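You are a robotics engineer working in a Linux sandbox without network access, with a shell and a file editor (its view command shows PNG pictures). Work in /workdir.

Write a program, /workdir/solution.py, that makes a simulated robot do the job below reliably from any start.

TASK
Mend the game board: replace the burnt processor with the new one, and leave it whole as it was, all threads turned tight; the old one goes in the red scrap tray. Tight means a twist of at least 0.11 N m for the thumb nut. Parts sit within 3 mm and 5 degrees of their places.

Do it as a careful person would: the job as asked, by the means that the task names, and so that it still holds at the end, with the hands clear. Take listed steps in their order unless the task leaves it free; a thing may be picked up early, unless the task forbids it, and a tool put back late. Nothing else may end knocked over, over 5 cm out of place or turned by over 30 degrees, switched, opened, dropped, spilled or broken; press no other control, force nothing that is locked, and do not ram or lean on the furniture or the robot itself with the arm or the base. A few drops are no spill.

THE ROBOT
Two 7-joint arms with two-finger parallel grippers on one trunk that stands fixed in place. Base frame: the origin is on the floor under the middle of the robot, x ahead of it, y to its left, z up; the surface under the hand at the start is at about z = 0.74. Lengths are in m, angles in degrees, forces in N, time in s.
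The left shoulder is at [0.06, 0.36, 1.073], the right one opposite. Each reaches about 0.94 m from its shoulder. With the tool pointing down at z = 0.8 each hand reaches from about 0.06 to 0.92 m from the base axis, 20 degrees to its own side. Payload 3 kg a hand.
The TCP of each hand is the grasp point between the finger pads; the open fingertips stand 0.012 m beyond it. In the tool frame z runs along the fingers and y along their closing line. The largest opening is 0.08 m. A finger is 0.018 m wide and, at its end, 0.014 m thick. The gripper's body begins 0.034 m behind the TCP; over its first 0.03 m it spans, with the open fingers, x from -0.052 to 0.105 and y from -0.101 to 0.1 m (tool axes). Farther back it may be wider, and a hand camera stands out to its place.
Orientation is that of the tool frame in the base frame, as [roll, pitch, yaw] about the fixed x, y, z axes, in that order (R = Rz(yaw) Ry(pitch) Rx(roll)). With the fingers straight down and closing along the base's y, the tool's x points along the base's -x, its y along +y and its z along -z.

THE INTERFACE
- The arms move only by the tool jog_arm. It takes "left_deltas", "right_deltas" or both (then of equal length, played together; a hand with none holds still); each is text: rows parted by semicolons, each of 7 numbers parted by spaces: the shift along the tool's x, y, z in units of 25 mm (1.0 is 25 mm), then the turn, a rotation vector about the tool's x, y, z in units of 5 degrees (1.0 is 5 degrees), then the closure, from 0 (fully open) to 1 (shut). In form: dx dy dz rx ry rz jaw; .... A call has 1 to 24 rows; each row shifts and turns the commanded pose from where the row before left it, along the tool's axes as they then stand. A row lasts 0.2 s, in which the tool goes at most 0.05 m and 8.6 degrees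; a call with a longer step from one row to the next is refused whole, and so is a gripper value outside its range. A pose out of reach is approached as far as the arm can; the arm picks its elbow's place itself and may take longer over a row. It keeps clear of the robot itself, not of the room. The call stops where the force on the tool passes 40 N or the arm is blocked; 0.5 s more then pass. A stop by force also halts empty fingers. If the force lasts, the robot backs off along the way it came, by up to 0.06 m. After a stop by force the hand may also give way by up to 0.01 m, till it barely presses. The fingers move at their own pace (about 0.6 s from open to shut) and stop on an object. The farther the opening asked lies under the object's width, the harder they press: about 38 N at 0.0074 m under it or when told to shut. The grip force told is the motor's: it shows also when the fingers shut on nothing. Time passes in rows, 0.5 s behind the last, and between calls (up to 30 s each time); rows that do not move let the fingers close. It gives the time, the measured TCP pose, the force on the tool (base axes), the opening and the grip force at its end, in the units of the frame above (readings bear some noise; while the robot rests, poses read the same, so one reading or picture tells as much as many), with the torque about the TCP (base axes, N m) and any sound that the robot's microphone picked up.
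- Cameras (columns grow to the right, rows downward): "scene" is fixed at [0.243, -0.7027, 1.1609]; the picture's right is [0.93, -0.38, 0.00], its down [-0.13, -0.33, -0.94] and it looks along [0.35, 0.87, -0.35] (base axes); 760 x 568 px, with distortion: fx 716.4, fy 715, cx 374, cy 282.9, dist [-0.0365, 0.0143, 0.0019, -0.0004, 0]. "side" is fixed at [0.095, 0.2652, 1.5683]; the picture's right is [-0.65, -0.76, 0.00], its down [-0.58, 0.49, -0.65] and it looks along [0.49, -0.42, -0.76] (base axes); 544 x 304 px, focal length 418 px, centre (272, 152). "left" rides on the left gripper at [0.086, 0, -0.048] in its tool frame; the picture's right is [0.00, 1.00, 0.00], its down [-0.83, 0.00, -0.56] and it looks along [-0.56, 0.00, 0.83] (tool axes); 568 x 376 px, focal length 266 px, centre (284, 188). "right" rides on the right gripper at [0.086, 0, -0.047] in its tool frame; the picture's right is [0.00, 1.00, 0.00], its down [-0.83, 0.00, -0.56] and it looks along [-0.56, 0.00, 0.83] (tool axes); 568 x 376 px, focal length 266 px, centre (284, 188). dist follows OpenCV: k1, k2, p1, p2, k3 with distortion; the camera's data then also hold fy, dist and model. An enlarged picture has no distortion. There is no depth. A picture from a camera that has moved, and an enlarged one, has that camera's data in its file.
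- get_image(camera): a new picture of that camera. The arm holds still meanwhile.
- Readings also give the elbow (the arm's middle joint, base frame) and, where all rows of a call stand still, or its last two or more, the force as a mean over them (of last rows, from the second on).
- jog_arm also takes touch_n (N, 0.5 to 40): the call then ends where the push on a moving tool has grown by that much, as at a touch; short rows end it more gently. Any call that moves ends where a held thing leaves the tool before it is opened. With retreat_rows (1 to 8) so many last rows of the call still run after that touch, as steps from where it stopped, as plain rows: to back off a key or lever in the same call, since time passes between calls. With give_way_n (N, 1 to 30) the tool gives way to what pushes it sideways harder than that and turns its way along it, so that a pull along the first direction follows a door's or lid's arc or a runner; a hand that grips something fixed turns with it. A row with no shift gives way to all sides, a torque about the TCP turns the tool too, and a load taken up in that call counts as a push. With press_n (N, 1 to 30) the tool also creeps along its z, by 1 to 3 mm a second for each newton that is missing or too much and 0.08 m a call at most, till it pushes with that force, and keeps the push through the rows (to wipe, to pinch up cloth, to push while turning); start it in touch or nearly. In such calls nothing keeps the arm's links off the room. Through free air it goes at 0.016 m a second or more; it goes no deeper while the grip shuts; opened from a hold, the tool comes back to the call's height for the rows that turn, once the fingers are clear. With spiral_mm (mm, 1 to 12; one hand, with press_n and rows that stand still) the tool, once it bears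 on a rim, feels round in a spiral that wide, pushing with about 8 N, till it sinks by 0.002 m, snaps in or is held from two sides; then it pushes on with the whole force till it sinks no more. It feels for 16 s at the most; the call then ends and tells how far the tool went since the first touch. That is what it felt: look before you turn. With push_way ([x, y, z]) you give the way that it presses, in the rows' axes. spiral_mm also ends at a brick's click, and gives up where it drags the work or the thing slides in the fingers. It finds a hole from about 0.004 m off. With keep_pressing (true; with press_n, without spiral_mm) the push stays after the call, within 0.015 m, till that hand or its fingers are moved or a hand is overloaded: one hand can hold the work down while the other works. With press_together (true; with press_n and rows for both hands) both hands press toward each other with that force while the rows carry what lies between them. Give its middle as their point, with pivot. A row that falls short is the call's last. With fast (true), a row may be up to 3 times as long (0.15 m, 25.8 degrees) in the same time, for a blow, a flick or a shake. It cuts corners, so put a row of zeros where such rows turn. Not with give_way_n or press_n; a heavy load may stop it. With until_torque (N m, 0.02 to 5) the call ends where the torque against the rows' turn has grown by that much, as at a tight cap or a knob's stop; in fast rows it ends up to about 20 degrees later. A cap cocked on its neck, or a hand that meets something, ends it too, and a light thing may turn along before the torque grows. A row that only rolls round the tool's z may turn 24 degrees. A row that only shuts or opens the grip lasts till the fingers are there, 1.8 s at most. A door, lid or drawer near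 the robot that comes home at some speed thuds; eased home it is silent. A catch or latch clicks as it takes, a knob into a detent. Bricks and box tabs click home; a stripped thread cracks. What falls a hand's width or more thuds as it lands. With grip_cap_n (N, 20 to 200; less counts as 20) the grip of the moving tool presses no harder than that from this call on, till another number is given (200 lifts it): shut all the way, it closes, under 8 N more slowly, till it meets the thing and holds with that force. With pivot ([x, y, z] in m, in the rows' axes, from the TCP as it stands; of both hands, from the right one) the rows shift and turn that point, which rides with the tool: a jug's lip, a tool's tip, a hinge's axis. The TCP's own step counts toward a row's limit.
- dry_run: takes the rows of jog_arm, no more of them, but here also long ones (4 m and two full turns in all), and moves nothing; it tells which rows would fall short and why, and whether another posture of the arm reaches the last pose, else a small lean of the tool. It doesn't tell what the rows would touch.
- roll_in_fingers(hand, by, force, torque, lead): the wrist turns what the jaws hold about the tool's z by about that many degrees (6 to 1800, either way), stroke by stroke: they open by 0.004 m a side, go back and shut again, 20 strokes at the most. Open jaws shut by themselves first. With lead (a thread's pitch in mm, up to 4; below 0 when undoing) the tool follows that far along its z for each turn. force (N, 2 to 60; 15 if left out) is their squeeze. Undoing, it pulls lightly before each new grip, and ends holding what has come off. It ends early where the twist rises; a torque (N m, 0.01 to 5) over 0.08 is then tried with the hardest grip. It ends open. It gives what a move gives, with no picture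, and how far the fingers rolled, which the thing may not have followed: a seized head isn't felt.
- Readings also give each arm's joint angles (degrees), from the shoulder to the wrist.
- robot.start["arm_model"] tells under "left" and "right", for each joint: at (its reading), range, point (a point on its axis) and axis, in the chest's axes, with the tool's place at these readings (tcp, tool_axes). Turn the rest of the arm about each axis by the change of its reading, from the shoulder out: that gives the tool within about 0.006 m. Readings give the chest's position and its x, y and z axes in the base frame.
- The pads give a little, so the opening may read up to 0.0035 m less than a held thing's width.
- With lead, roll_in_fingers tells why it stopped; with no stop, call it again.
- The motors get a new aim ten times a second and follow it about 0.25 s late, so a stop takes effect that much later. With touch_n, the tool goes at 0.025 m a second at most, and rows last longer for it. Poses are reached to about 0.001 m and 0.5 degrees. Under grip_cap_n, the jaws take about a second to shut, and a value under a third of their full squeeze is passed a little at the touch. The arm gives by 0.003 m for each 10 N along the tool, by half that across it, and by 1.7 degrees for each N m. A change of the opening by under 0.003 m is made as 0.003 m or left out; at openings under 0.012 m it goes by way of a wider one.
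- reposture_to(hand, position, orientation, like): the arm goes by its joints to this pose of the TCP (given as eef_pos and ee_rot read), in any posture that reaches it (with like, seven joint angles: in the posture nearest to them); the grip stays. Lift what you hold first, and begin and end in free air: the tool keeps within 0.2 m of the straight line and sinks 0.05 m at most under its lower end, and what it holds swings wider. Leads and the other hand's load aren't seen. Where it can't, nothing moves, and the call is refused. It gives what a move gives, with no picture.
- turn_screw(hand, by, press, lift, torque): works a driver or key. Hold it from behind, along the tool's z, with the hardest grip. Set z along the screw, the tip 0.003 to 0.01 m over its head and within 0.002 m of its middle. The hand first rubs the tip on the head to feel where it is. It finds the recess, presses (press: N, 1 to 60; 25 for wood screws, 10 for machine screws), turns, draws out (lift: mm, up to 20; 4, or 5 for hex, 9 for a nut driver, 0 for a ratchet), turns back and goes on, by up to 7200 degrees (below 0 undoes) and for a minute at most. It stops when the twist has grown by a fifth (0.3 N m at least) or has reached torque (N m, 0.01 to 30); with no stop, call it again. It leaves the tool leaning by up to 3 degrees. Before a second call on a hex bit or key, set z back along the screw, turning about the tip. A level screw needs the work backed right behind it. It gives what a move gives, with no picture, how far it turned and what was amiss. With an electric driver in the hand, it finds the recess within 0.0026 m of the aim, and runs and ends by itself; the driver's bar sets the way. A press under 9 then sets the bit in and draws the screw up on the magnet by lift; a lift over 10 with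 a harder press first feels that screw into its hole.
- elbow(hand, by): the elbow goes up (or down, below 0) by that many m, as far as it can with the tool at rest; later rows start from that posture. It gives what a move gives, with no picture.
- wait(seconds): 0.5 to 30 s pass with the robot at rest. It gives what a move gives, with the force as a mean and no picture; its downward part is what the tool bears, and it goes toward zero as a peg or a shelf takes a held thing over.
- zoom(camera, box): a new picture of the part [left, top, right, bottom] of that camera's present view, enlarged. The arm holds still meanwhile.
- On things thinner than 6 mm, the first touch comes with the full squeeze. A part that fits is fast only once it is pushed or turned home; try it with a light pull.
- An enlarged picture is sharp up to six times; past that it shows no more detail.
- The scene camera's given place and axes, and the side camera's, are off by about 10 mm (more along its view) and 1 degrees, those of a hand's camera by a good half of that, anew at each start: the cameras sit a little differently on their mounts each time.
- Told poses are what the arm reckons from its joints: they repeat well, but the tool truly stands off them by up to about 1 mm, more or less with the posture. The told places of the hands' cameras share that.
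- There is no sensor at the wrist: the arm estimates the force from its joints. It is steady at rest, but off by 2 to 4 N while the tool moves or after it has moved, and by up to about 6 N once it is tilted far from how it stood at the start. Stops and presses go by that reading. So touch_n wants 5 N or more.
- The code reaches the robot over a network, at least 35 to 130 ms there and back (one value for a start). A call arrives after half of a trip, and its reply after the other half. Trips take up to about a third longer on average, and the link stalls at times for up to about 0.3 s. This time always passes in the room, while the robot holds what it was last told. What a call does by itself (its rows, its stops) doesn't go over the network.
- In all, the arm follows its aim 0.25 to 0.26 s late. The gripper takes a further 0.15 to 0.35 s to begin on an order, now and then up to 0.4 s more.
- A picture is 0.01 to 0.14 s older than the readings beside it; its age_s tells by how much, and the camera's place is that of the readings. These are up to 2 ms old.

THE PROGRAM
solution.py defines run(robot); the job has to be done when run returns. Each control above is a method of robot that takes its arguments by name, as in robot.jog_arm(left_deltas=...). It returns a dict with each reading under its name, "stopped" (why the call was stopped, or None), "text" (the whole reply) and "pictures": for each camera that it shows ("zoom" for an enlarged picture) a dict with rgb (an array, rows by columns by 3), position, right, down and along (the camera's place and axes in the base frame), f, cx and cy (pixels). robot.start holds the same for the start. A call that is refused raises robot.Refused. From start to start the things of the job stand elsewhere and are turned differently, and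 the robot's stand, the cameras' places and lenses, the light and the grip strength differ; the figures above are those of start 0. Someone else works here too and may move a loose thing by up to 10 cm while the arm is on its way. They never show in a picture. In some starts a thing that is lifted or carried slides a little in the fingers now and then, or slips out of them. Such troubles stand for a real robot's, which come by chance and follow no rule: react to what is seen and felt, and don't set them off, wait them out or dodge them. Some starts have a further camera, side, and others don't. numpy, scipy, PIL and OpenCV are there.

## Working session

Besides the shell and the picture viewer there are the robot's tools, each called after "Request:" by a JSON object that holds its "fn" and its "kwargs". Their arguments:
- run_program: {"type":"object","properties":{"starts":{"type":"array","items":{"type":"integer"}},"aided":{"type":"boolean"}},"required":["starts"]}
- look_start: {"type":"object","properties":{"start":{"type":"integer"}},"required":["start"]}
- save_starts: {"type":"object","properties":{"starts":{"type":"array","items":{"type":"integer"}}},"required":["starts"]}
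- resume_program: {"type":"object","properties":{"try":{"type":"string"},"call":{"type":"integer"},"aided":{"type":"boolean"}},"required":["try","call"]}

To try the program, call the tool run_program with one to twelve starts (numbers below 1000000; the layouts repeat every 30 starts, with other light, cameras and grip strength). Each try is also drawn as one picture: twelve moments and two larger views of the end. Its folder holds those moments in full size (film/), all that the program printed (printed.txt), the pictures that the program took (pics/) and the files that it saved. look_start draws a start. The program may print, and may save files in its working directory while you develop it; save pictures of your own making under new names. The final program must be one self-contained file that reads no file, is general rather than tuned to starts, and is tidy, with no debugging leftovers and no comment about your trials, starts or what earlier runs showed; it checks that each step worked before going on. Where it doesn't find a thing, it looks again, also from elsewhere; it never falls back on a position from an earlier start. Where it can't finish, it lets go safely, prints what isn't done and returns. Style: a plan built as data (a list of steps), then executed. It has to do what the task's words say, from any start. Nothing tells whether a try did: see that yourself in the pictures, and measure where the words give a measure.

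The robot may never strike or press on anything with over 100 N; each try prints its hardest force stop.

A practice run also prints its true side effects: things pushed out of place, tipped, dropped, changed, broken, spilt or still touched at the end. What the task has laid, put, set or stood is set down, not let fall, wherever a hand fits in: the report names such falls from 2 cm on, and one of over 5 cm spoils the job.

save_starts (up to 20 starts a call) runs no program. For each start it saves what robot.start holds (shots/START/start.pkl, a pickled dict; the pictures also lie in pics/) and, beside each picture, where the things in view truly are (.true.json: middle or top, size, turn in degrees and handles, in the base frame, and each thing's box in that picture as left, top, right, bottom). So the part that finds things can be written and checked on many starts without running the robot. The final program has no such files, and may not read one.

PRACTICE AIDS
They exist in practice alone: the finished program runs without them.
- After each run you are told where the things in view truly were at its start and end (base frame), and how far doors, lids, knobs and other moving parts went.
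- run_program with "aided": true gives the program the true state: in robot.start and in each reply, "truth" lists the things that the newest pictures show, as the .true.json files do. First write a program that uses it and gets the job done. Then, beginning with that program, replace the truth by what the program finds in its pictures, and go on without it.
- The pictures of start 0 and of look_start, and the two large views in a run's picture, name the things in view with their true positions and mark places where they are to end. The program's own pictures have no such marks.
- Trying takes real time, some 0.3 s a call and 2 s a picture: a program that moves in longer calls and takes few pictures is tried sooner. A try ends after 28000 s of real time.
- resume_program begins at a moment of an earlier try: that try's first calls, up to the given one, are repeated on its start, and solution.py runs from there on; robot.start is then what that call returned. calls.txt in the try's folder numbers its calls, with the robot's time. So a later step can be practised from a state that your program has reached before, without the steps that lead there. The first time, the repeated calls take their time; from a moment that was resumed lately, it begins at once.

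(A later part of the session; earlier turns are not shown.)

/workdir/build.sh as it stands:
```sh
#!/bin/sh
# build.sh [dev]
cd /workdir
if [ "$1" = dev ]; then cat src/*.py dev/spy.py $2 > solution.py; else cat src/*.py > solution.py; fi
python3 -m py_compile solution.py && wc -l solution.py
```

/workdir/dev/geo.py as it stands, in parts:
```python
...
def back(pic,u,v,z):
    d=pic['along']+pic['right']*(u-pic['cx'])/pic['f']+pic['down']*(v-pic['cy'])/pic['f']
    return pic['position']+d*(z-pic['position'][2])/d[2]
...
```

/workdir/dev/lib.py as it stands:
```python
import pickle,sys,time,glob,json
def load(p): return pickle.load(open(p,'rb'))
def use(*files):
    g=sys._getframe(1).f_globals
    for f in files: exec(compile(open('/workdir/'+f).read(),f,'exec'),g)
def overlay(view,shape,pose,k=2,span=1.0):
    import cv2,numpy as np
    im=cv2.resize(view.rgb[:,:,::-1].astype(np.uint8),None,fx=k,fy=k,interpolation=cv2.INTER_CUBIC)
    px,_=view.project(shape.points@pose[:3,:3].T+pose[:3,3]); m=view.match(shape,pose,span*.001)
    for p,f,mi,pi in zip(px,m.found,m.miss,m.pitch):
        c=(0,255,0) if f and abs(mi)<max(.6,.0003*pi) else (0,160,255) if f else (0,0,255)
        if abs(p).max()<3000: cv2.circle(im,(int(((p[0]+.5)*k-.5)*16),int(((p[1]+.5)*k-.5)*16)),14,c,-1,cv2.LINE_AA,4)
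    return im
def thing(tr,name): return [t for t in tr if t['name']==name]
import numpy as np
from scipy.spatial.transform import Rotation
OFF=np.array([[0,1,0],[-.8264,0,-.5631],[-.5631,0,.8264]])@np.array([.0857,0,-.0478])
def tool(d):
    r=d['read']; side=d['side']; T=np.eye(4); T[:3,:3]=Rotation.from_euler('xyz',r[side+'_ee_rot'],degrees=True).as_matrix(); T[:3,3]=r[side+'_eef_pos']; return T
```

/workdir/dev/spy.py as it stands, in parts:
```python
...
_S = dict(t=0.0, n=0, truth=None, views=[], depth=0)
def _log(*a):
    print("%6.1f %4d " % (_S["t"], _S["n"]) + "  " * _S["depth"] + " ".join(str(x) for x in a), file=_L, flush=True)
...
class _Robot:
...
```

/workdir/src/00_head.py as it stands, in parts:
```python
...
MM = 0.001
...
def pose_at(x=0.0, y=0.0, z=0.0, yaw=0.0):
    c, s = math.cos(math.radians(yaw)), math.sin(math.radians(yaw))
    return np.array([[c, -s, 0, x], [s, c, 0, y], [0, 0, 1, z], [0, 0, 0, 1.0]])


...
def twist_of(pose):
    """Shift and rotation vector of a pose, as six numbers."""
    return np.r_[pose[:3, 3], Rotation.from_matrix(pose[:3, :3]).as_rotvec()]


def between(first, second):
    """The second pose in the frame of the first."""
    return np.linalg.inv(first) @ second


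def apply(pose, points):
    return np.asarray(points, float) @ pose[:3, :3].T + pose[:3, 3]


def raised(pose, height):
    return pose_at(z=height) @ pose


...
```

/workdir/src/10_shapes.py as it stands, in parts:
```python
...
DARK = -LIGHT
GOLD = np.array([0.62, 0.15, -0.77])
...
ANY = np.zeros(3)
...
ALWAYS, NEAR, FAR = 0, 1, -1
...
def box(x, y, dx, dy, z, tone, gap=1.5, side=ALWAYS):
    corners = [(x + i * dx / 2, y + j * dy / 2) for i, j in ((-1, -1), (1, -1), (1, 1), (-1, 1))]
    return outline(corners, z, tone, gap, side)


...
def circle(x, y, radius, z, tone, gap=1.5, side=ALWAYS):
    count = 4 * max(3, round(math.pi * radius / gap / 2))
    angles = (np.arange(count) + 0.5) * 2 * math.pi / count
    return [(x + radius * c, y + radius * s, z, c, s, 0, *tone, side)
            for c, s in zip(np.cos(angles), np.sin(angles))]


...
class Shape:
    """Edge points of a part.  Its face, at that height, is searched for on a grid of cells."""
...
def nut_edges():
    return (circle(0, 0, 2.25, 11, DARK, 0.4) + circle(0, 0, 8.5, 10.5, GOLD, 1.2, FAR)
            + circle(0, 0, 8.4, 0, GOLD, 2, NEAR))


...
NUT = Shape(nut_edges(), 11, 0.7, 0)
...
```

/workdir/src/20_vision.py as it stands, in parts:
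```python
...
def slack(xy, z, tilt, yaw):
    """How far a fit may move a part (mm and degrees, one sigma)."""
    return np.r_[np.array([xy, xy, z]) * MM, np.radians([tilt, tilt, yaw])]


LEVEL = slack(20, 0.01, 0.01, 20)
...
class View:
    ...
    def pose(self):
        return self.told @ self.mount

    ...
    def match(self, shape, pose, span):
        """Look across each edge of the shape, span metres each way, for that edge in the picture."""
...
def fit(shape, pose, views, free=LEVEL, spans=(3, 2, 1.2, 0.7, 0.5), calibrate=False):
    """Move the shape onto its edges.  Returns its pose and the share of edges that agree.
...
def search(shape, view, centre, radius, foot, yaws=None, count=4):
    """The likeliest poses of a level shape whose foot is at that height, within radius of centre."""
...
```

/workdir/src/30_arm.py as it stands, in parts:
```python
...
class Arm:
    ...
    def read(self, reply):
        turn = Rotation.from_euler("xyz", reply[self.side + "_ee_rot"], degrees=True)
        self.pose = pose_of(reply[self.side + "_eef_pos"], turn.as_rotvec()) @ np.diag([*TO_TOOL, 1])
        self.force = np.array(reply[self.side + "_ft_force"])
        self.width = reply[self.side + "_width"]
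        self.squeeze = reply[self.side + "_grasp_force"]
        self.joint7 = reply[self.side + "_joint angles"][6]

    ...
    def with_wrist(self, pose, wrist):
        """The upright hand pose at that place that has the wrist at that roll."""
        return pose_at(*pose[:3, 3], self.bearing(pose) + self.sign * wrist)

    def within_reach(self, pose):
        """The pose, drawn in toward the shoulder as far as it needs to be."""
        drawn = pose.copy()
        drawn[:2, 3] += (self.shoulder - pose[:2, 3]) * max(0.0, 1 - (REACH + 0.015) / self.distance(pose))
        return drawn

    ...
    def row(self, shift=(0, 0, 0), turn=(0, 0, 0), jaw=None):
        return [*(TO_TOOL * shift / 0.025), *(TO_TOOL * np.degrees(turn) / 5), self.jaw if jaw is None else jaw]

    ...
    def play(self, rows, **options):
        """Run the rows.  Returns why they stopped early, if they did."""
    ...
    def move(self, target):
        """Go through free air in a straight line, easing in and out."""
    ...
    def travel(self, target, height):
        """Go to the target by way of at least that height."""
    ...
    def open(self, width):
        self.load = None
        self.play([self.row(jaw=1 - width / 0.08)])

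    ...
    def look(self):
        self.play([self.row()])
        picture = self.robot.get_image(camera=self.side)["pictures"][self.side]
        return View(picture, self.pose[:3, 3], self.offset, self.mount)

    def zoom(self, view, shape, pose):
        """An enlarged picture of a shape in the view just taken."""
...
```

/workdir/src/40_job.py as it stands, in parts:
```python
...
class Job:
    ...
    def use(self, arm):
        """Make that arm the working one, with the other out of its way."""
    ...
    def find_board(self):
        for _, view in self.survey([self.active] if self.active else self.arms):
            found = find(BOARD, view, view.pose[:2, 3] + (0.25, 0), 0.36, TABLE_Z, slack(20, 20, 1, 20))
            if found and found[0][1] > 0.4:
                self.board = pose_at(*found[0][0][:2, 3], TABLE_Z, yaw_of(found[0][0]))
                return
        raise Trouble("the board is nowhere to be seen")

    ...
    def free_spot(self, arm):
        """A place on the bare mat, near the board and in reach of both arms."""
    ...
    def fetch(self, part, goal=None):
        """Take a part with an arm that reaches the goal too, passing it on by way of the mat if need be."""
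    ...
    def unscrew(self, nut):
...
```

```bash
cd /workdir; cat runs/013_start3/log.txt | sed 's/  */ /g; s/ aim.*err//' | awk '{k=$1 $2 $3 $4; if($1!=p){printf "\n%s: ",$1}; p=$1; sub(/^[^[]*/,""); printf "%s ",$0}'
```

```text
still: [ 0.5 0.1 -0.2] [ 0.5 0.1 -0.2] 
small: [ 0.3 0.1 -0.2] [ 0.1 0.1 -0.2] [-0.1 0.1 -0.2] [-0.3 0.1 -0.2] [ 0.3 0.2 -0.3] [ 0.1 0.1 -0.2] [-0.1 0.1 -0.2] [-0.3 0.1 -0.2] [-0.3 -0.1 -0.2] [ 0.1 0.7 -0.1] [ 0.1 0.5 -0.1] [ 0. 0.3 -0.1] [ 0. 0.1 -0.1] [ 0.1 -0.1 -0.1] [ 0.4 0.6 -0.1] [ 0.4 0.4 -0.1] [ 0.4 0.6 -0.1] [ 0.4 0.8 -0.1] [ 0. -0.1 -0.2] [ 0. 0.1 -0.2] [ 0. 0.3 -0.2] [ 0. 0.5 -0.2] 
z2: [ 0. 0.6 -0.1] [ 0.2 0.6 -0.3] [ 0. 0.8 -0.3] [-0.1 0.5 -0.7] [ 0.2 0.6 -0.4] [ 0.2 0.6 -0.6] [ 0.2 0.8 -0.3] [ 0.1 0.7 -0.7] 
z2y: [ 0.1 0.6 -0.1] [ 0.1 0.2 -0.7] [ 0.1 -0.2 -0.4] [-0.2 -0.2 -0.6] [ 0.1 0.6 -0.2] [ 0.1 0.2 -0.6] [ 0.1 0.2 -0.4] [ 0. -0.3 -0.8] 
z5: [ 0.2 -0. -0.3] [ 0.1 -0.1 -0.6] [ 0.3 -0. -0.3] [ 0.2 -0.1 0.2] [ 0.1 -0.1 -0.9] [ 0.3 -0.1 0.3] [ 0. 0.2 -0.2] [ 0.1 0.1 -0.3] 
y1: [ 0.3 -0.1 0. ] [ 0.1 -0. -0.2] [ 0.1 -0.1 -0.2] [ 0. -0. -0.1] [ 0.2 0.1 -0.2] [ 0.1 0.1 -0.1] 
y3: [-0.6 0.7 -0.2] [ 0.1 0.6 -0.4] [-0.2 0.6 -0.2] [-0.5 0.5 -0.2] [-0.1 0.4 -0.3] [-0.6 0.7 -0.2] 
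updown: [ 0.2 0.6 -0.7] [ 0. 0.4 -0.6] [-0.4 0.2 0.1] [-0.6 0.2 0.1] [-0.7 0.2 0. ] [-0.2 0.2 -0.4] 
still: [-0.1 0.1 -0.2] [-0.1 0.1 -0.2] [-0.1 0.1 -0.2] [-0.1 0.1 -0.2] [0. 0.3 0.3] [0. 0.3 0.3] 
small: [-0.2 0.3 0.3] [0.6 0.2 0.4] [0.3 0.3 0.4] [0.1 0.3 0.5] [-0.1 0.3 0.4] [-0.3 0.3 0.4] [ 0.7 -0.2 0.2] [ 0.4 -0.1 0.3] [ 0.4 -0.3 0.4] [ 0.4 -0.5 0.3] [0.5 0.4 0.2] [0.5 0.1 0.2] [ 0.6 -0.1 0.3] [ 0.5 -0.3 0.2] [ 0.5 -0.5 0.2] [0.5 0.5 0.5] [0.6 0.6 0.5] [0.6 0.8 0.5] [ 0.5 -0.2 0.5] [0.4 0.1 0.5] [0.4 0.3 0.4] [0.4 0.5 0.4] 
z2: [ 0.3 0.1 -0.2] [ 0.4 0.2 -0.4] [ 0.2 0.4 -0.1] [ 0.1 0.2 -0.4] [ 0.2 0.2 -0.2] [ 0.2 0.3 -0.5] [ 0.2 0.2 -0.4] [ 0.2 0.3 -0.6] 
z2y: [0.3 0.1 0.2] [0.4 0.1 0.1] [ 0.4 -0. 0.2] [0.6 0.7 0. ] [ 0.3 0.2 -0.2] [ 0.5 0.2 -0.4] [ 0.3 -0. -0.1] [0.4 0.1 0.2] 
z5: [ 0.3 -0.2 0. ] [ 0.2 -0. -0.4] [ 0.1 -0.2 0.1] [0.4 0.1 0.1] [ 0.2 -0. -0.6] [ 0.4 0.1 -0.5] [0.3 0.2 0. ] [ 0.6 0.2 -0.4] 
y1: [ 0.6 0.5 -0.2] [ 0.4 0.4 -0.5] [ 0.6 0.4 -0.1] [ 0.5 0.2 -0.2] [ 0.6 0.4 -0.3] [ 0.4 0.4 -0.2] 
y3: [ 0.4 0.5 -0.2] [-0.2 -0. -0.5] [ 0. 0.2 -0.3] [-0.4 0.1 -0.3] [ 0.2 0.4 -0.4] [ 0.7 0.4 -0.5] 
updown: [ 0.3 0.2 -0.2] [ 0.1 -0. -0.2] [-0.1 0.1 -0.1] [-0.1 0.4 0.2] [ 0.2 0.5 -0.3] [0. 0.5 0.1] 
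still: [0. 0.5 0.2] [0. 0.5 0.2] [0. 0.5 0.2] [0. 0.5 0.2] 
```

```bash
cd /workdir
cat >> dev/lib.py <<'EOF'
def runview(run,n,G):
    """View number n of a dev run"""
    from PIL import Image
    d=[v for v in load(f'/workdir/runs/{run}/views.pkl') if v['n']==n][0]
    f=glob.glob(f'/workdir/runs/{run}/pics/{n:03d}_*.png')[0]
    v=G['View'].__new__(G['View']); v.rgb=np.asarray(Image.open(f).convert('RGB'),np.float32); v.blurred={}
    v.f,v.centre,v.told,v.mount=d['f'],d['centre'],d['told'],d['mount']; v.truth=d['truth']; v.tcp=d['tcp']; v.d=d
    return v
def sheet(ims,cols,out='/tmp/v/a.png',w=None):
    import cv2
    if w: ims=[cv2.resize(i,(w,int(i.shape[0]*w/i.shape[1])),interpolation=cv2.INTER_AREA) for i in ims]
    h=max(i.shape[0] for i in ims); W=max(i.shape[1] for i in ims)
    ims=[np.pad(i,((0,h-i.shape[0]),(0,W-i.shape[1]),(0,0))) for i in ims]
    while len(ims)%cols: ims.append(ims[0]*0)
    cv2.imwrite(out,np.vstack([np.hstack(ims[i:i+cols]) for i in range(0,len(ims),cols)]))
SRC=('src/00_head.py','src/10_shapes.py','src/20_vision.py','src/30_arm.py','src/40_job.py')
np.set_printoptions(precision=2,suppress=True,linewidth=170)
EOF
cat > dev/t16.py <<'EOF'
from lib import *
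use(*SRC)
ims=[]
for run,n,p in (('012_start2',427,(477.8,133.9,817.8,1.8)),('012_start2',564,(532.3,125.1,818.0,3.7)),('012_start0',86,(459.6,113.1,740.2,0)),('012_start0',31,(465.9,22.6,806.1,0))):
    v=runview(run,n,globals()); P=pose_at(*np.array(p[:3])*MM,p[3])
    ims.append(overlay(v,NUT,P,k=2)); print(v.rgb.shape,v.f)
sheet(ims,2,w=780)
EOF
cd dev; python3 t16.py
```

```text
Traceback (most recent call last):
  File "/workdir/dev/t16.py", line 5, in <module>
    v=runview(run,n,globals()); P=pose_at(*np.array(p[:3])*MM,p[3])
  File "/workdir/dev/lib.py", line 24, in runview
    f=glob.glob(f'/workdir/runs/{run}/pics/{n:03d}_*.png')[0]
      ~~~~~~~~~~~~~~~~~~~~~~~~~~~~~~~~~~~~~~~~~~~~~~~~~~~~^^^
IndexError: list index out of range
```

View /tmp/v/a.png

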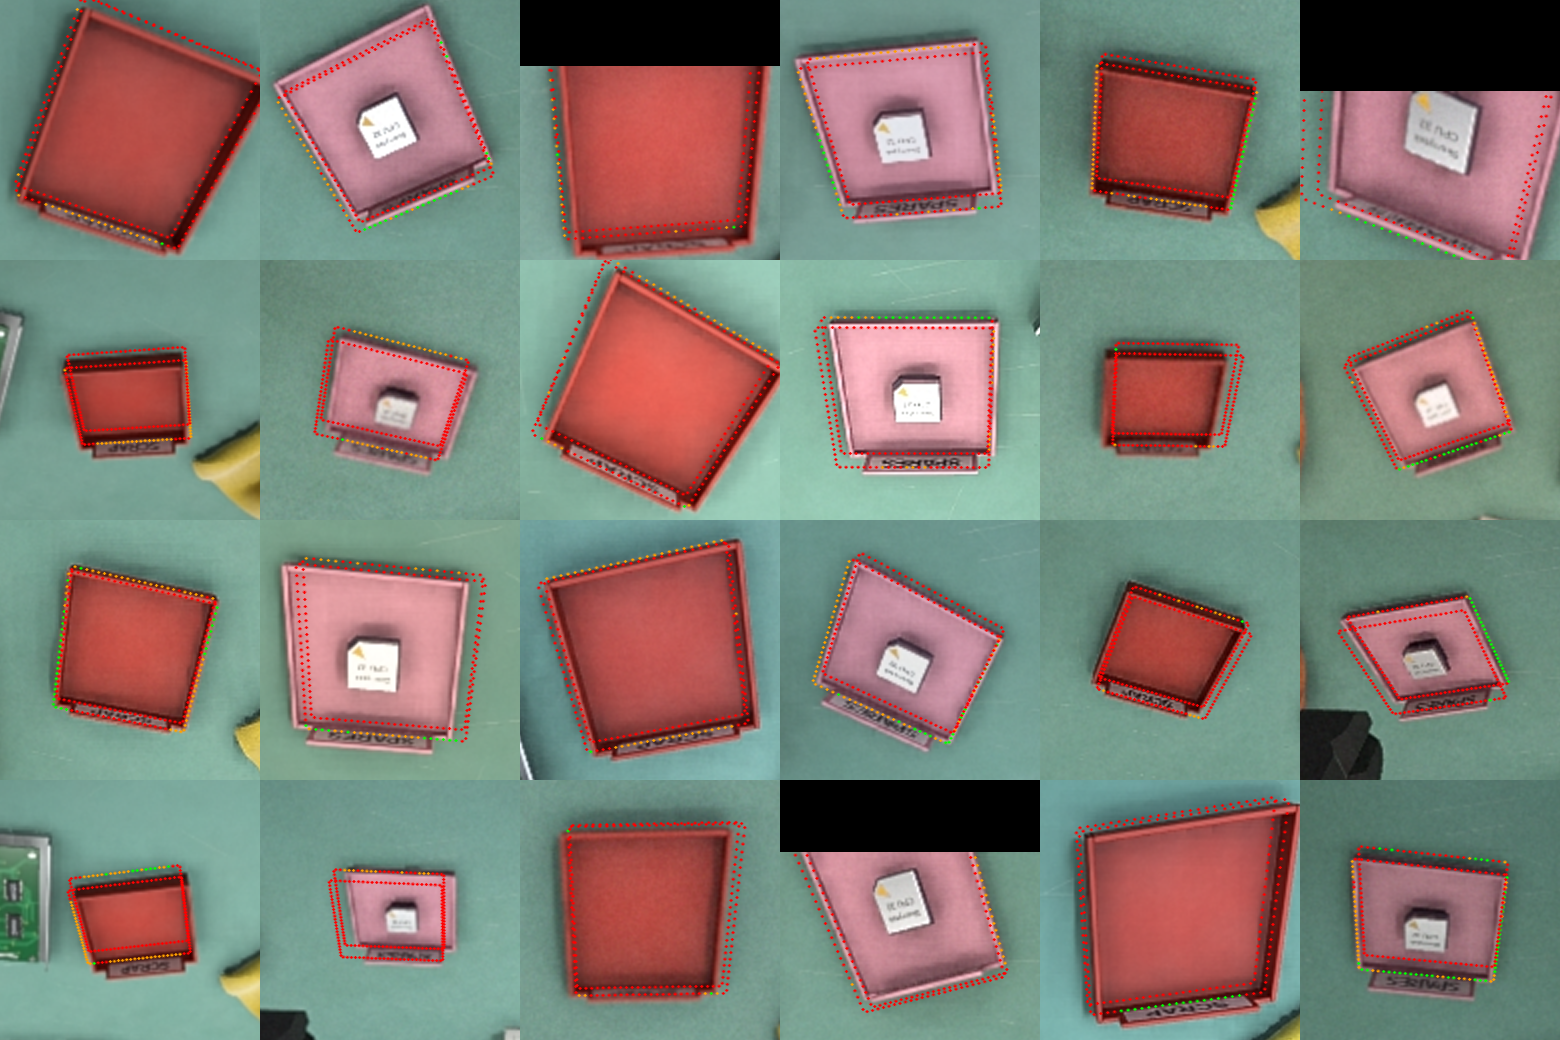

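```bash
cd /workdir; ls runs/012_start2/pics | grep png | tr '\n' ' '; ls runs/012_start2; du -sh runs/012_start2
```

```text
000_left.png 000_right.png 000_scene.png 000_side.png 007_left.png 011_left.png 015_left.png 020_left.png 023_left.png 028_left.png 033_left.png 036_left.png 037_zoom.png 060_left.png 061_zoom.png 077_left.png 078_zoom.png 094_left.png 103_left.png 104_zoom.png 123_left.png 124_zoom.png 143_left.png 144_zoom.png 157_left.png 166_left.png 167_zoom.png 171_left.png 172_zoom.png 181_left.png 190_left.png 191_zoom.png 195_left.png 196_zoom.png 206_left.png 214_left.png 215_zoom.png 219_left.png 220_zoom.png 231_left.png 240_left.png 243_left.png 244_zoom.png 248_left.png 249_zoom.png 258_left.png 269_right.png 272_right.png 276_right.png 280_right.png 283_right.png 288_right.png 291_right.png 292_zoom.png 296_right.png 297_zoom.png 311_right.png 312_zoom.png 326_right.png 327_zoom.png 333_left.png 334_zoom.png 338_left.png 339_zoom.png 353_left.png 354_zoom.png 367_left.png 368_zoom.png 373_left.png 374_zoom.png 378_left.png 379_zoom.png 392_left.png 393_zoom.png 406_left.png 407_zoom.png 411_left.png 412_zoom.png 416_left.png 417_zoom.png 430_left.png 431_zoom.png 445_left.png 446_zoom.png 450_left.png 451_zoom.png 455_left.png 456_zoom.png 470_left.png 471_zoom.png 475_left.png 483_left.png 484_zoom.png 488_left.png 489_zoom.png 499_left.png 500_zoom.png 504_left.png 512_left.png 513_zoom.png 517_left.png 518_zoom.png 527_left.png 528_zoom.png 537_left.png 538_zoom.png 552_left.png 553_zoom.png 570_left.png 571_zoom.png 592_left.png 593_zoom.png 597_left.png 598_zoom.png 612_left.png 613_zoom.png 617_left.png 625_left.png 626_zoom.png 630_left.png 631_zoom.png 645_left.png 646_zoom.png 650_left.png 658_left.png 659_zoom.png 663_left.png 664_zoom.png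 673_left.png 674_zoom.png 678_left.png 687_left.png 688_zoom.png 692_left.png 693_zoom.png 706_left.png 707_zoom.png 711_left.png 719_left.png 720_zoom.png 724_left.png 725_zoom.png 734_left.png 735_zoom.png 744_left.png 745_zoom.png 760_left.png 761_zoom.png 778_left.png 779_zoom.png calls.txt
film
film.png
log.txt
pics
printed.txt
solution.py
views.pkl
55M	runs/012_start2
```

```bash
cd /workdir; python3 - <<'EOF'
p='dev/lib.py'; s=open(p).read()
s=s.replace("""    d=[v for v in load(f'/workdir/runs/{run}/views.pkl') if v['n']==n][0]
    f=glob.glob(f'/workdir/runs/{run}/pics/{n:03d}_*.png')[0]
""","""    k,d=[(k,v) for k,v in enumerate(load(f'/workdir/runs/{run}/views.pkl')) if v['n']==n][0]
    fs=sorted((int(f.split('/')[-1].split('_')[0]),f) for f in glob.glob(f'/workdir/runs/{run}/pics/*.png'))
    f=[f for i,f in fs if i][k]
""")
open(p,'w').write(s)
EOF
cd dev; python3 t16.py
```

```text
(376, 568, 3) 1441.3
(376, 568, 3) 1427.7
(376, 568, 3) 1609.9
(376, 568, 3) 1590.1
```

View /tmp/v/a.png

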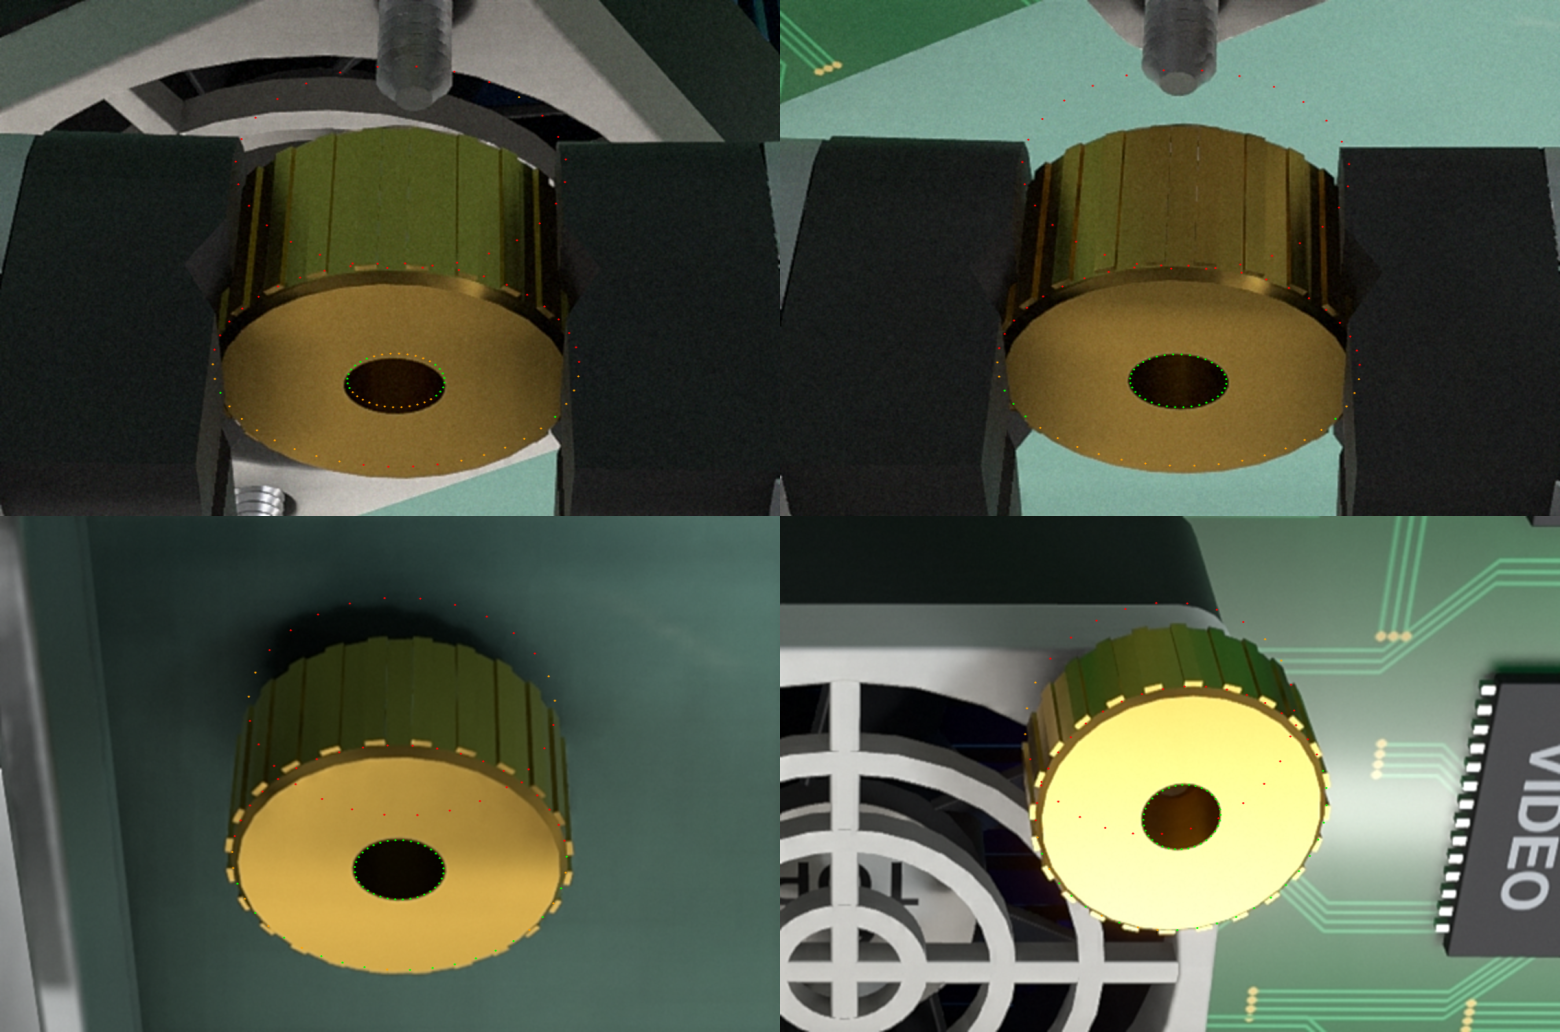

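```bash
cd /workdir; cat >> dev/lib.py <<'EOF'
import re
def logfits(run,shape,pat=None):
    """(view number, start pose numbers, end pose numbers, share, context line) of the fits in a log"""
    out=[]; ctx=''
    for l in open(f'/workdir/runs/{run}/log.txt'):
        m=re.search(r' (examine|check_hold|nut_height) (left|right)',l)
        if m: ctx=l.strip()
        m=re.search(r'fit %s \[view(\d+)\] \((.*?)\) => \((.*?)\) ([\d.]+)'%shape,l)
        if m and (pat is None or re.search(pat,ctx)):
            num=lambda s:[float(x.lstrip('yt')) for x in s.split()]
            out.append((int(m[1]),num(m[2]),num(m[3]),float(m[4]),ctx))
    return out
EOF
cat > dev/t17.py <<'EOF'
from lib import *
use(*SRC)
hole=Shape(circle(0,0,2.25,11,DARK,0.4),11,1,0)
def offs(v,P,edges,span=0.8):
    sh=Shape(edges,11,1,0); m=v.match(sh,P,span*MM); k=m.found
    return (np.median(m.miss[k]/m.pitch[k])*1e3 if k.any() else np.nan), k.sum()/max(1,m.seen.sum())
for run in ('012_start2','012_start3','012_start0'):
  seen=set()
  for n,a,b,q,ctx in logfits(run,'NUT','examine.*(mat|lost)'):
    if n in seen: continue
    seen.add(n)
    v=runview(run,n,globals()); P=pose_at(b[0]*MM,b[1]*MM,.74)
    P,_=fit(hole,P,[v],LEVEL,(1,.7,.5))
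    far=[p for p in circle(0,0,8,11,GOLD,1.2,FAR)]
    d=(v.pose[:3,3]-P[:3,3]); el=np.degrees(np.arctan2(d[2],np.hypot(*d[:2])))
    u=d[:2]/np.hypot(*d[:2])
    front=lambda es:[e for e in es if np.dot(e[3:5],u)>.6]; back=lambda es:[e for e in es if np.dot(e[3:5],u)<-.6]; sides=lambda es:[e for e in es if abs(np.dot(e[3:5],u))<.4]
    print(run,n,'el %.0f'%el,'hole %.2f'%offs(v,P,circle(0,0,2.25,11,DARK,0.4))[0],'top8 back %.2f %.1f'%offs(v,P,back(circle(0,0,8,11,GOLD,.6))),'front %.2f %.1f'%offs(v,P,front(circle(0,0,8,11,GOLD,.6)),.5),'sides %.2f %.1f'%offs(v,P,sides(circle(0,0,8,11,GOLD,.6)),.5),'foot3 %.2f %.1f'%offs(v,P,front(circle(0,0,8.4,3,GOLD,.6)),1.5))
EOF
cd dev; python3 t17.py
```

```text
012_start2 408 el 59 hole 0.05 top8 back 0.39 1.0 front 0.14 1.0 sides 0.15 1.0 foot3 0.10 1.0
012_start2 413 el 42 hole 0.05 top8 back 0.17 1.0 front 0.14 1.0 sides 0.13 1.0 foot3 -0.02 1.0
012_start2 440 el 60 hole 0.03 top8 back 0.43 1.0 front 0.19 1.0 sides 0.26 0.7 foot3 0.08 1.0
012_start2 445 el 43 hole 0.06 top8 back 0.20 1.0 front 0.16 1.0 sides 0.16 1.0 foot3 0.05 1.0
012_start2 468 el 61 hole 0.07 top8 back 0.37 1.0 front 0.16 1.0 sides 0.16 1.0 foot3 0.12 1.0
012_start2 473 el 44 hole 0.06 top8 back 0.20 1.0 front 0.16 1.0 sides 0.15 1.0 foot3 0.05 1.0
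012_start2 545 el 60 hole 0.03 top8 back 0.38 1.0 front 0.16 1.0 sides 0.16 1.0 foot3 0.09 1.0
012_start2 550 el 43 hole 0.06 top8 back 0.19 1.0 front 0.18 1.0 sides 0.15 1.0 foot3 0.00 1.0
012_start2 577 el 61 hole 0.05 top8 back 0.35 1.0 front 0.14 1.0 sides 0.14 1.0 foot3 0.13 1.0
012_start2 582 el 43 hole 0.06 top8 back 0.18 1.0 front 0.14 1.0 sides 0.13 1.0 foot3 0.01 1.0
012_start2 609 el 60 hole 0.05 top8 back 0.36 1.0 front 0.15 1.0 sides 0.15 1.0 foot3 0.12 1.0
012_start2 614 el 43 hole 0.07 top8 back 0.20 1.0 front 0.14 1.0 sides 0.14 1.0 foot3 0.02 1.0
012_start2 637 el 61 hole 0.05 top8 back 0.35 1.0 front 0.14 1.0 sides 0.15 1.0 foot3 0.11 1.0
012_start2 642 el 43 hole 0.06 top8 back 0.18 1.0 front 0.15 1.0 sides 0.14 1.0 foot3 0.01 1.0
012_start2 669 el 61 hole 0.05 top8 back 0.42 1.0 front 0.14 1.0 sides 0.14 1.0 foot3 0.10 1.0
012_start2 674 el 43 hole 0.06 top8 back 0.20 1.0 front 0.15 1.0 sides 0.14 1.0 foot3 -0.00 1.0
012_start3 420 el 60 hole 0.05 top8 back 0.29 1.0 front 0.16 1.0 sides 0.15 1.0 foot3 0.14 1.0
012_start3 425 el 43 hole 0.07 top8 back 0.22 1.0 front 0.20 1.0 sides 0.19 1.0 foot3 0.10 1.0
012_start3 500 el 60 hole 0.06 top8 back 0.23 1.0 front 0.14 1.0 sides 0.13 1.0 foot3 0.13 1.0
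012_start3 505 el 43 hole 0.07 top8 back 0.22 1.0 front 0.19 1.0 sides 0.18 1.0 foot3 0.08 1.0
012_start3 528 el 61 hole 0.05 top8 back 0.26 1.0 front 0.15 1.0 sides 0.16 1.0 foot3 0.16 1.0
012_start3 533 el 43 hole 0.06 top8 back 0.20 1.0 front 0.18 1.0 sides 0.17 1.0 foot3 0.06 1.0
012_start0 81 el 58 hole 0.04 top8 back 0.52 1.0 front 0.26 0.7 sides 0.31 0.5 foot3 0.11 1.0
012_start0 86 el 44 hole 0.07 top8 back 0.21 1.0 front 0.15 1.0 sides 0.16 1.0 foot3 0.07 1.0
012_start0 94 el 60 hole 0.03 top8 back 0.47 1.0 front 0.20 1.0 sides 0.45 0.3 foot3 0.14 1.0
012_start0 103 el 60 hole 0.04 top8 back 0.42 1.0 front 0.23 1.0 sides 0.36 0.3 foot3 0.13 1.0
012_start0 112 el 60 hole 0.04 top8 back 0.48 1.0 front 0.24 0.9 sides 0.44 0.2 foot3 0.14 1.0
012_start0 117 el 45 hole 0.06 top8 back 0.20 1.0 front 0.12 1.0 sides 0.12 1.0 foot3 0.01 1.0
```

```bash
cd /workdir; python3 - <<'EOF'
p='src/10_shapes.py'; s=open(p).read()
s=s.replace("""    return (circle(0, 0, 2.25, 11, DARK, 0.4) + circle(0, 0, 8.5, 10.5, GOLD, 1.2, FAR)
            + circle(0, 0, 8.4, 0, GOLD, 2, NEAR))""","""    return (circle(0, 0, 2.3, 11, DARK, 0.4) + circle(0, 0, 8.17, 11, GOLD, 1.2)
            + circle(0, 0, 8.45, 3, GOLD, 1.5, NEAR))""")
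open(p,'w').write(s)
EOF
cat > dev/t18.py <<'EOF'
from lib import *
use(*SRC)
for shape in ('NUT','PROCESSOR','SINK','FAN','GUARD'):
 for run in ('012_start2','012_start3'):
  seen=set()
  for n,a,b,q,ctx in logfits(run,shape,'check_hold'):
    if n in seen: continue
    seen.add(n)
    v=runview(run,n,globals()); P=pose_at(*np.array(a[:3])*MM,a[3]); o=''
    for x,z in ((0,0),(-3,0),(3,0),(0,-3),(-2,2)):
        F,q=fit(globals()[shape],P@pose_at(x*MM,0,z*MM),[v],slack(4,4,8,2),(4,3,2,1.4,1,.7,.5,.4)); t=twist_of(between(P,F))
        o+=' | %4.1f %4.1f %4.1f p%4.1f %.2f'%(*t[:3]*1e3,np.degrees(t[4]),q)
    print(shape[:3],run[-1],n,o)
EOF
cd dev; python3 t18.py
```

```text
NUT 2 427  |  1.4 -0.1 -0.5 p-0.2 0.93 |  1.2 -0.1 -0.4 p-0.2 0.94 |  1.6 -0.1 -0.6 p-0.4 0.93 |  0.1  1.0 -4.7 p 3.2 0.16 |  1.2 -0.1 -0.4 p-0.2 0.94
NUT 2 455  |  1.3  0.0 -0.4 p-0.5 0.95 |  1.2  0.0 -0.3 p-0.5 0.95 |  1.5 -0.0 -0.5 p-0.6 0.95 |  1.8 -0.8 -3.8 p 1.9 0.15 |  1.2  0.0 -0.3 p-0.5 0.95
NUT 2 483  |  1.2 -0.1 -0.3 p-0.1 0.93 |  1.0 -0.1 -0.2 p 0.0 0.93 |  1.4 -0.1 -0.4 p-0.2 0.93 |  0.7 -1.4 -5.1 p 3.6 0.21 |  1.0 -0.1 -0.2 p 0.0 0.93
NUT 2 564  |  1.0  0.0 -0.5 p-0.4 0.93 |  0.8  0.0 -0.4 p-0.3 0.93 |  1.1 -0.0 -0.6 p-0.5 0.93 | -1.3 -0.4 -4.5 p 5.8 0.31 |  0.8  0.0 -0.4 p-0.3 0.93
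NUT 2 596  |  1.0  0.0 -0.3 p-0.4 0.93 |  0.8  0.0 -0.1 p-0.3 0.93 |  1.2  0.0 -0.4 p-0.5 0.93 | -0.8 -0.4 -3.8 p 1.2 0.24 |  0.7  0.0 -0.1 p-0.2 0.93
NUT 2 624  |  1.1  0.0 -0.3 p-0.3 0.92 |  0.9  0.0 -0.2 p-0.2 0.92 |  1.3  0.0 -0.4 p-0.4 0.94 | -0.9 -0.2 -4.0 p 1.7 0.22 |  0.9  0.1 -0.2 p-0.2 0.92
NUT 2 656  |  1.2  0.0 -0.5 p-0.3 0.91 |  1.0  0.1 -0.4 p-0.2 0.91 |  1.4  0.0 -0.6 p-0.4 0.92 | -0.6  0.4 -4.5 p 3.4 0.29 |  1.0  0.0 -0.4 p-0.2 0.91
NUT 2 683  |  1.2 -0.0 -0.2 p-0.1 0.94 |  1.1 -0.0 -0.1 p-0.1 0.94 |  1.5 -0.1 -0.4 p-0.3 0.95 | -1.3  0.6 -3.3 p 1.2 0.22 |  1.1 -0.0 -0.1 p-0.1 0.94
NUT 3 437  |  1.0 -0.2 -0.3 p-0.4 0.97 |  0.8 -0.2 -0.2 p-0.3 0.97 |  1.1 -0.2 -0.4 p-0.5 0.97 | -0.8  1.0 -4.7 p 7.1 0.16 |  0.8 -0.2 -0.2 p-0.3 0.97
NUT 3 515  |  1.0 -0.2  0.5 p-0.2 0.93 | -2.8 -0.4 -1.6 p 0.7 0.15 |  1.2 -0.2  0.4 p-0.3 0.93 |  0.4  0.7 -4.0 p 3.7 0.18 |  0.8 -0.2  0.6 p-0.1 0.93
NUT 3 547  |  0.6 -0.2  0.4 p 0.4 0.93 |  0.4 -0.2  0.6 p 0.5 0.92 |  0.9 -0.3  0.3 p 0.3 0.93 |  0.1  0.7 -4.4 p 6.5 0.21 |  0.4 -0.2  0.6 p 0.5 0.93
NUT 3 557  |  0.1 -0.2 -0.1 p 0.9 0.93 | -0.1 -0.2 -0.0 p 1.0 0.93 |  0.4 -0.2 -0.3 p 0.7 0.93 |  0.6  0.6 -5.1 p 3.5 0.22 | -0.1 -0.2  0.0 p 1.0 0.93
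PRO 2 274  | -0.0  0.6  0.6 p 0.5 0.90 | -4.7  0.6  0.1 p-1.7 0.47 |  0.1  0.6  0.6 p 0.4 0.91 | -0.7  0.2 -2.5 p-3.5 0.40 | -0.1  0.6  0.6 p 0.5 0.91
PRO 3 294  |  0.2 -0.2  0.4 p 0.3 0.90 | -2.8 -0.5  0.4 p 5.8 0.54 |  0.3 -0.2  0.3 p 0.2 0.89 | -4.6 -0.2 -0.2 p-1.7 0.51 |  0.1 -0.2  0.4 p 0.3 0.90
SIN 2 314  |  0.1  0.1  0.3 p 0.3 0.96 | -4.7  0.1  0.3 p 0.2 0.83 |  0.1  0.1  0.3 p 0.3 0.96 | -4.6  0.1  0.3 p 0.2 0.83 |  0.1  0.1  0.4 p 0.3 0.96
SIN 3 332  |  0.2 -0.1  0.3 p 0.2 0.99 | -4.6 -0.1  0.3 p 0.1 0.86 |  0.2 -0.1  0.3 p 0.2 0.99 | -4.6 -0.1  0.3 p 0.1 0.85 |  0.2 -0.1  0.3 p 0.2 0.99
FAN 2 352  | -0.1 -0.0  0.1 p-0.4 0.87 | -0.1 -0.0  0.1 p-0.4 0.87 | -0.1 -0.0  0.1 p-0.4 0.87 | -2.2  0.4 -0.7 p 3.2 0.34 | -0.1 -0.0  0.1 p-0.4 0.87
FAN 3 366  | -0.3 -0.2 -0.3 p-0.2 0.83 | -0.3 -0.2 -0.3 p-0.2 0.84 | -0.2 -0.2 -0.3 p-0.2 0.83 | -0.2 -0.2 -0.3 p-0.2 0.83 | -0.2 -0.2 -0.3 p-0.2 0.84
GUA 2 389  | -0.5 -0.0  0.2 p-0.1 0.78 | -0.5 -0.0  0.2 p-0.1 0.78 | -0.4 -0.0  0.1 p-0.1 0.77 |  2.8 -0.1 -4.4 p 3.0 0.33 | -0.5 -0.0  0.2 p-0.1 0.77
GUA 3 401  | -0.2 -0.1  0.9 p 0.1 0.86 | -0.5  0.1 -0.9 p 4.9 0.24 | -0.1 -0.1  0.9 p 0.1 0.86 | -5.6 -0.2  0.3 p 0.5 0.29 | -0.2 -0.1  0.9 p 0.1 0.85
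```

```bash
cd /workdir; cat > dev/x2.py <<'EOF'

def run(robot):
    robot = _Robot(robot)
    try:
        job = Job(robot); rng = np.random.default_rng(int(abs(robot.start["pictures"]["scene"]["position"][0]) * 1e4)); out = []
        job.find_board()
        for name in job.parts:
            part = job.parts[name]
            try:
                arm = job.unscrew(part) if part.shape is NUT else job.fetch(part)
                here = arm.aim
                if name == "new processor": goal = job.board; start = rng.uniform(0.0, 0.2)
                else:
                    goal = job.free_spot(arm) if name != "burnt processor" else job.board @ pose_at(0.05, 0.25)
                    a = rng.uniform(-0.6, 0.6); d = goal[:2, 3] - here[:2, 3]; d = np.array([[np.cos(a), -np.sin(a)], [np.sin(a), np.cos(a)]]) @ d
                    goal = pose_at(*(here[:2, 3] + d))
                d = goal[:2, 3] - here[:2, 3]; L = np.linalg.norm(d); d /= L
                dist = L - rng.uniform(0.03, 0.14) if name == "new processor" else rng.uniform(0.03, 0.14)
                at = arm.within_reach(pose_at(*(here[:2, 3] + d * (dist - 0.03)), here[2, 3]))
                if part.shape is not NUT and name != "new processor": at[:3, :3] = here[:3, :3]
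                arm.move(at); arm.load = None
                step = arm.aim[:3, :3].T @ np.r_[d, 0] * rng.uniform(0.004, 0.016)
                arm.play([arm.row(step, jaw=1 - (part.width + 0.004) / 0.08)] * 6)
            except Dropped:
                _log("NATURAL DROP")
            part.place = "gone"; arm.load = None
            arm.open(0.08); arm.move(raised(arm.aim, 0.04)); arm.look()
            nm = {"fan": "cooling fan"}.get(name, "thumb nut" if part.shape is NUT else name)
            tr = _S["truth"]; tr = tr["things"] if isinstance(tr, dict) else tr
            c = [t for t in tr if t["name"] == nm and all(np.linalg.norm(np.array(t["centre"]) - o["t"]["centre"]) > 0.004 for o in out)
                 and np.linalg.norm(np.array(t["centre"]) - (job.board @ job.parts["second nut"].seat)[:3, 3] - (0, 0, 0.005)) > 0.004]
            if not c: _log("NOT IN VIEW", name); continue
            t = c[0]; P = pose_at(*t["centre"]); vs = []
            for wrist in (40, -50, -140):
                arm.travel(arm.with_wrist(arm.within_reach(pose_at(*t["centre"][:2], 0.85)), wrist), 0.85)
                v = arm.look(); z = arm.zoom(v, Shape(box(0, 0, *[part.width * 1500] * 2, 0, ANY), 0, 1, 0), P); vs.append((v.number, z.number))
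            out.append(dict(name=name, t=t, views=vs, board=job.board))
            b = apply(np.linalg.inv(job.board), t["centre"]) * 1e3
            _log("LANDED", name, b[:2].round(), t["foot_top_z"], "tilt", t["tilt"])
            _pk.dump(out, open("drops.pkl", "wb"))
    except Exception:
        _log(_tb.format_exc())
    finally:
        _pk.dump(_S["views"], open("views.pkl", "wb"))
EOF
./build.sh dev dev/x2.py
```

```text
1331 solution.py
```

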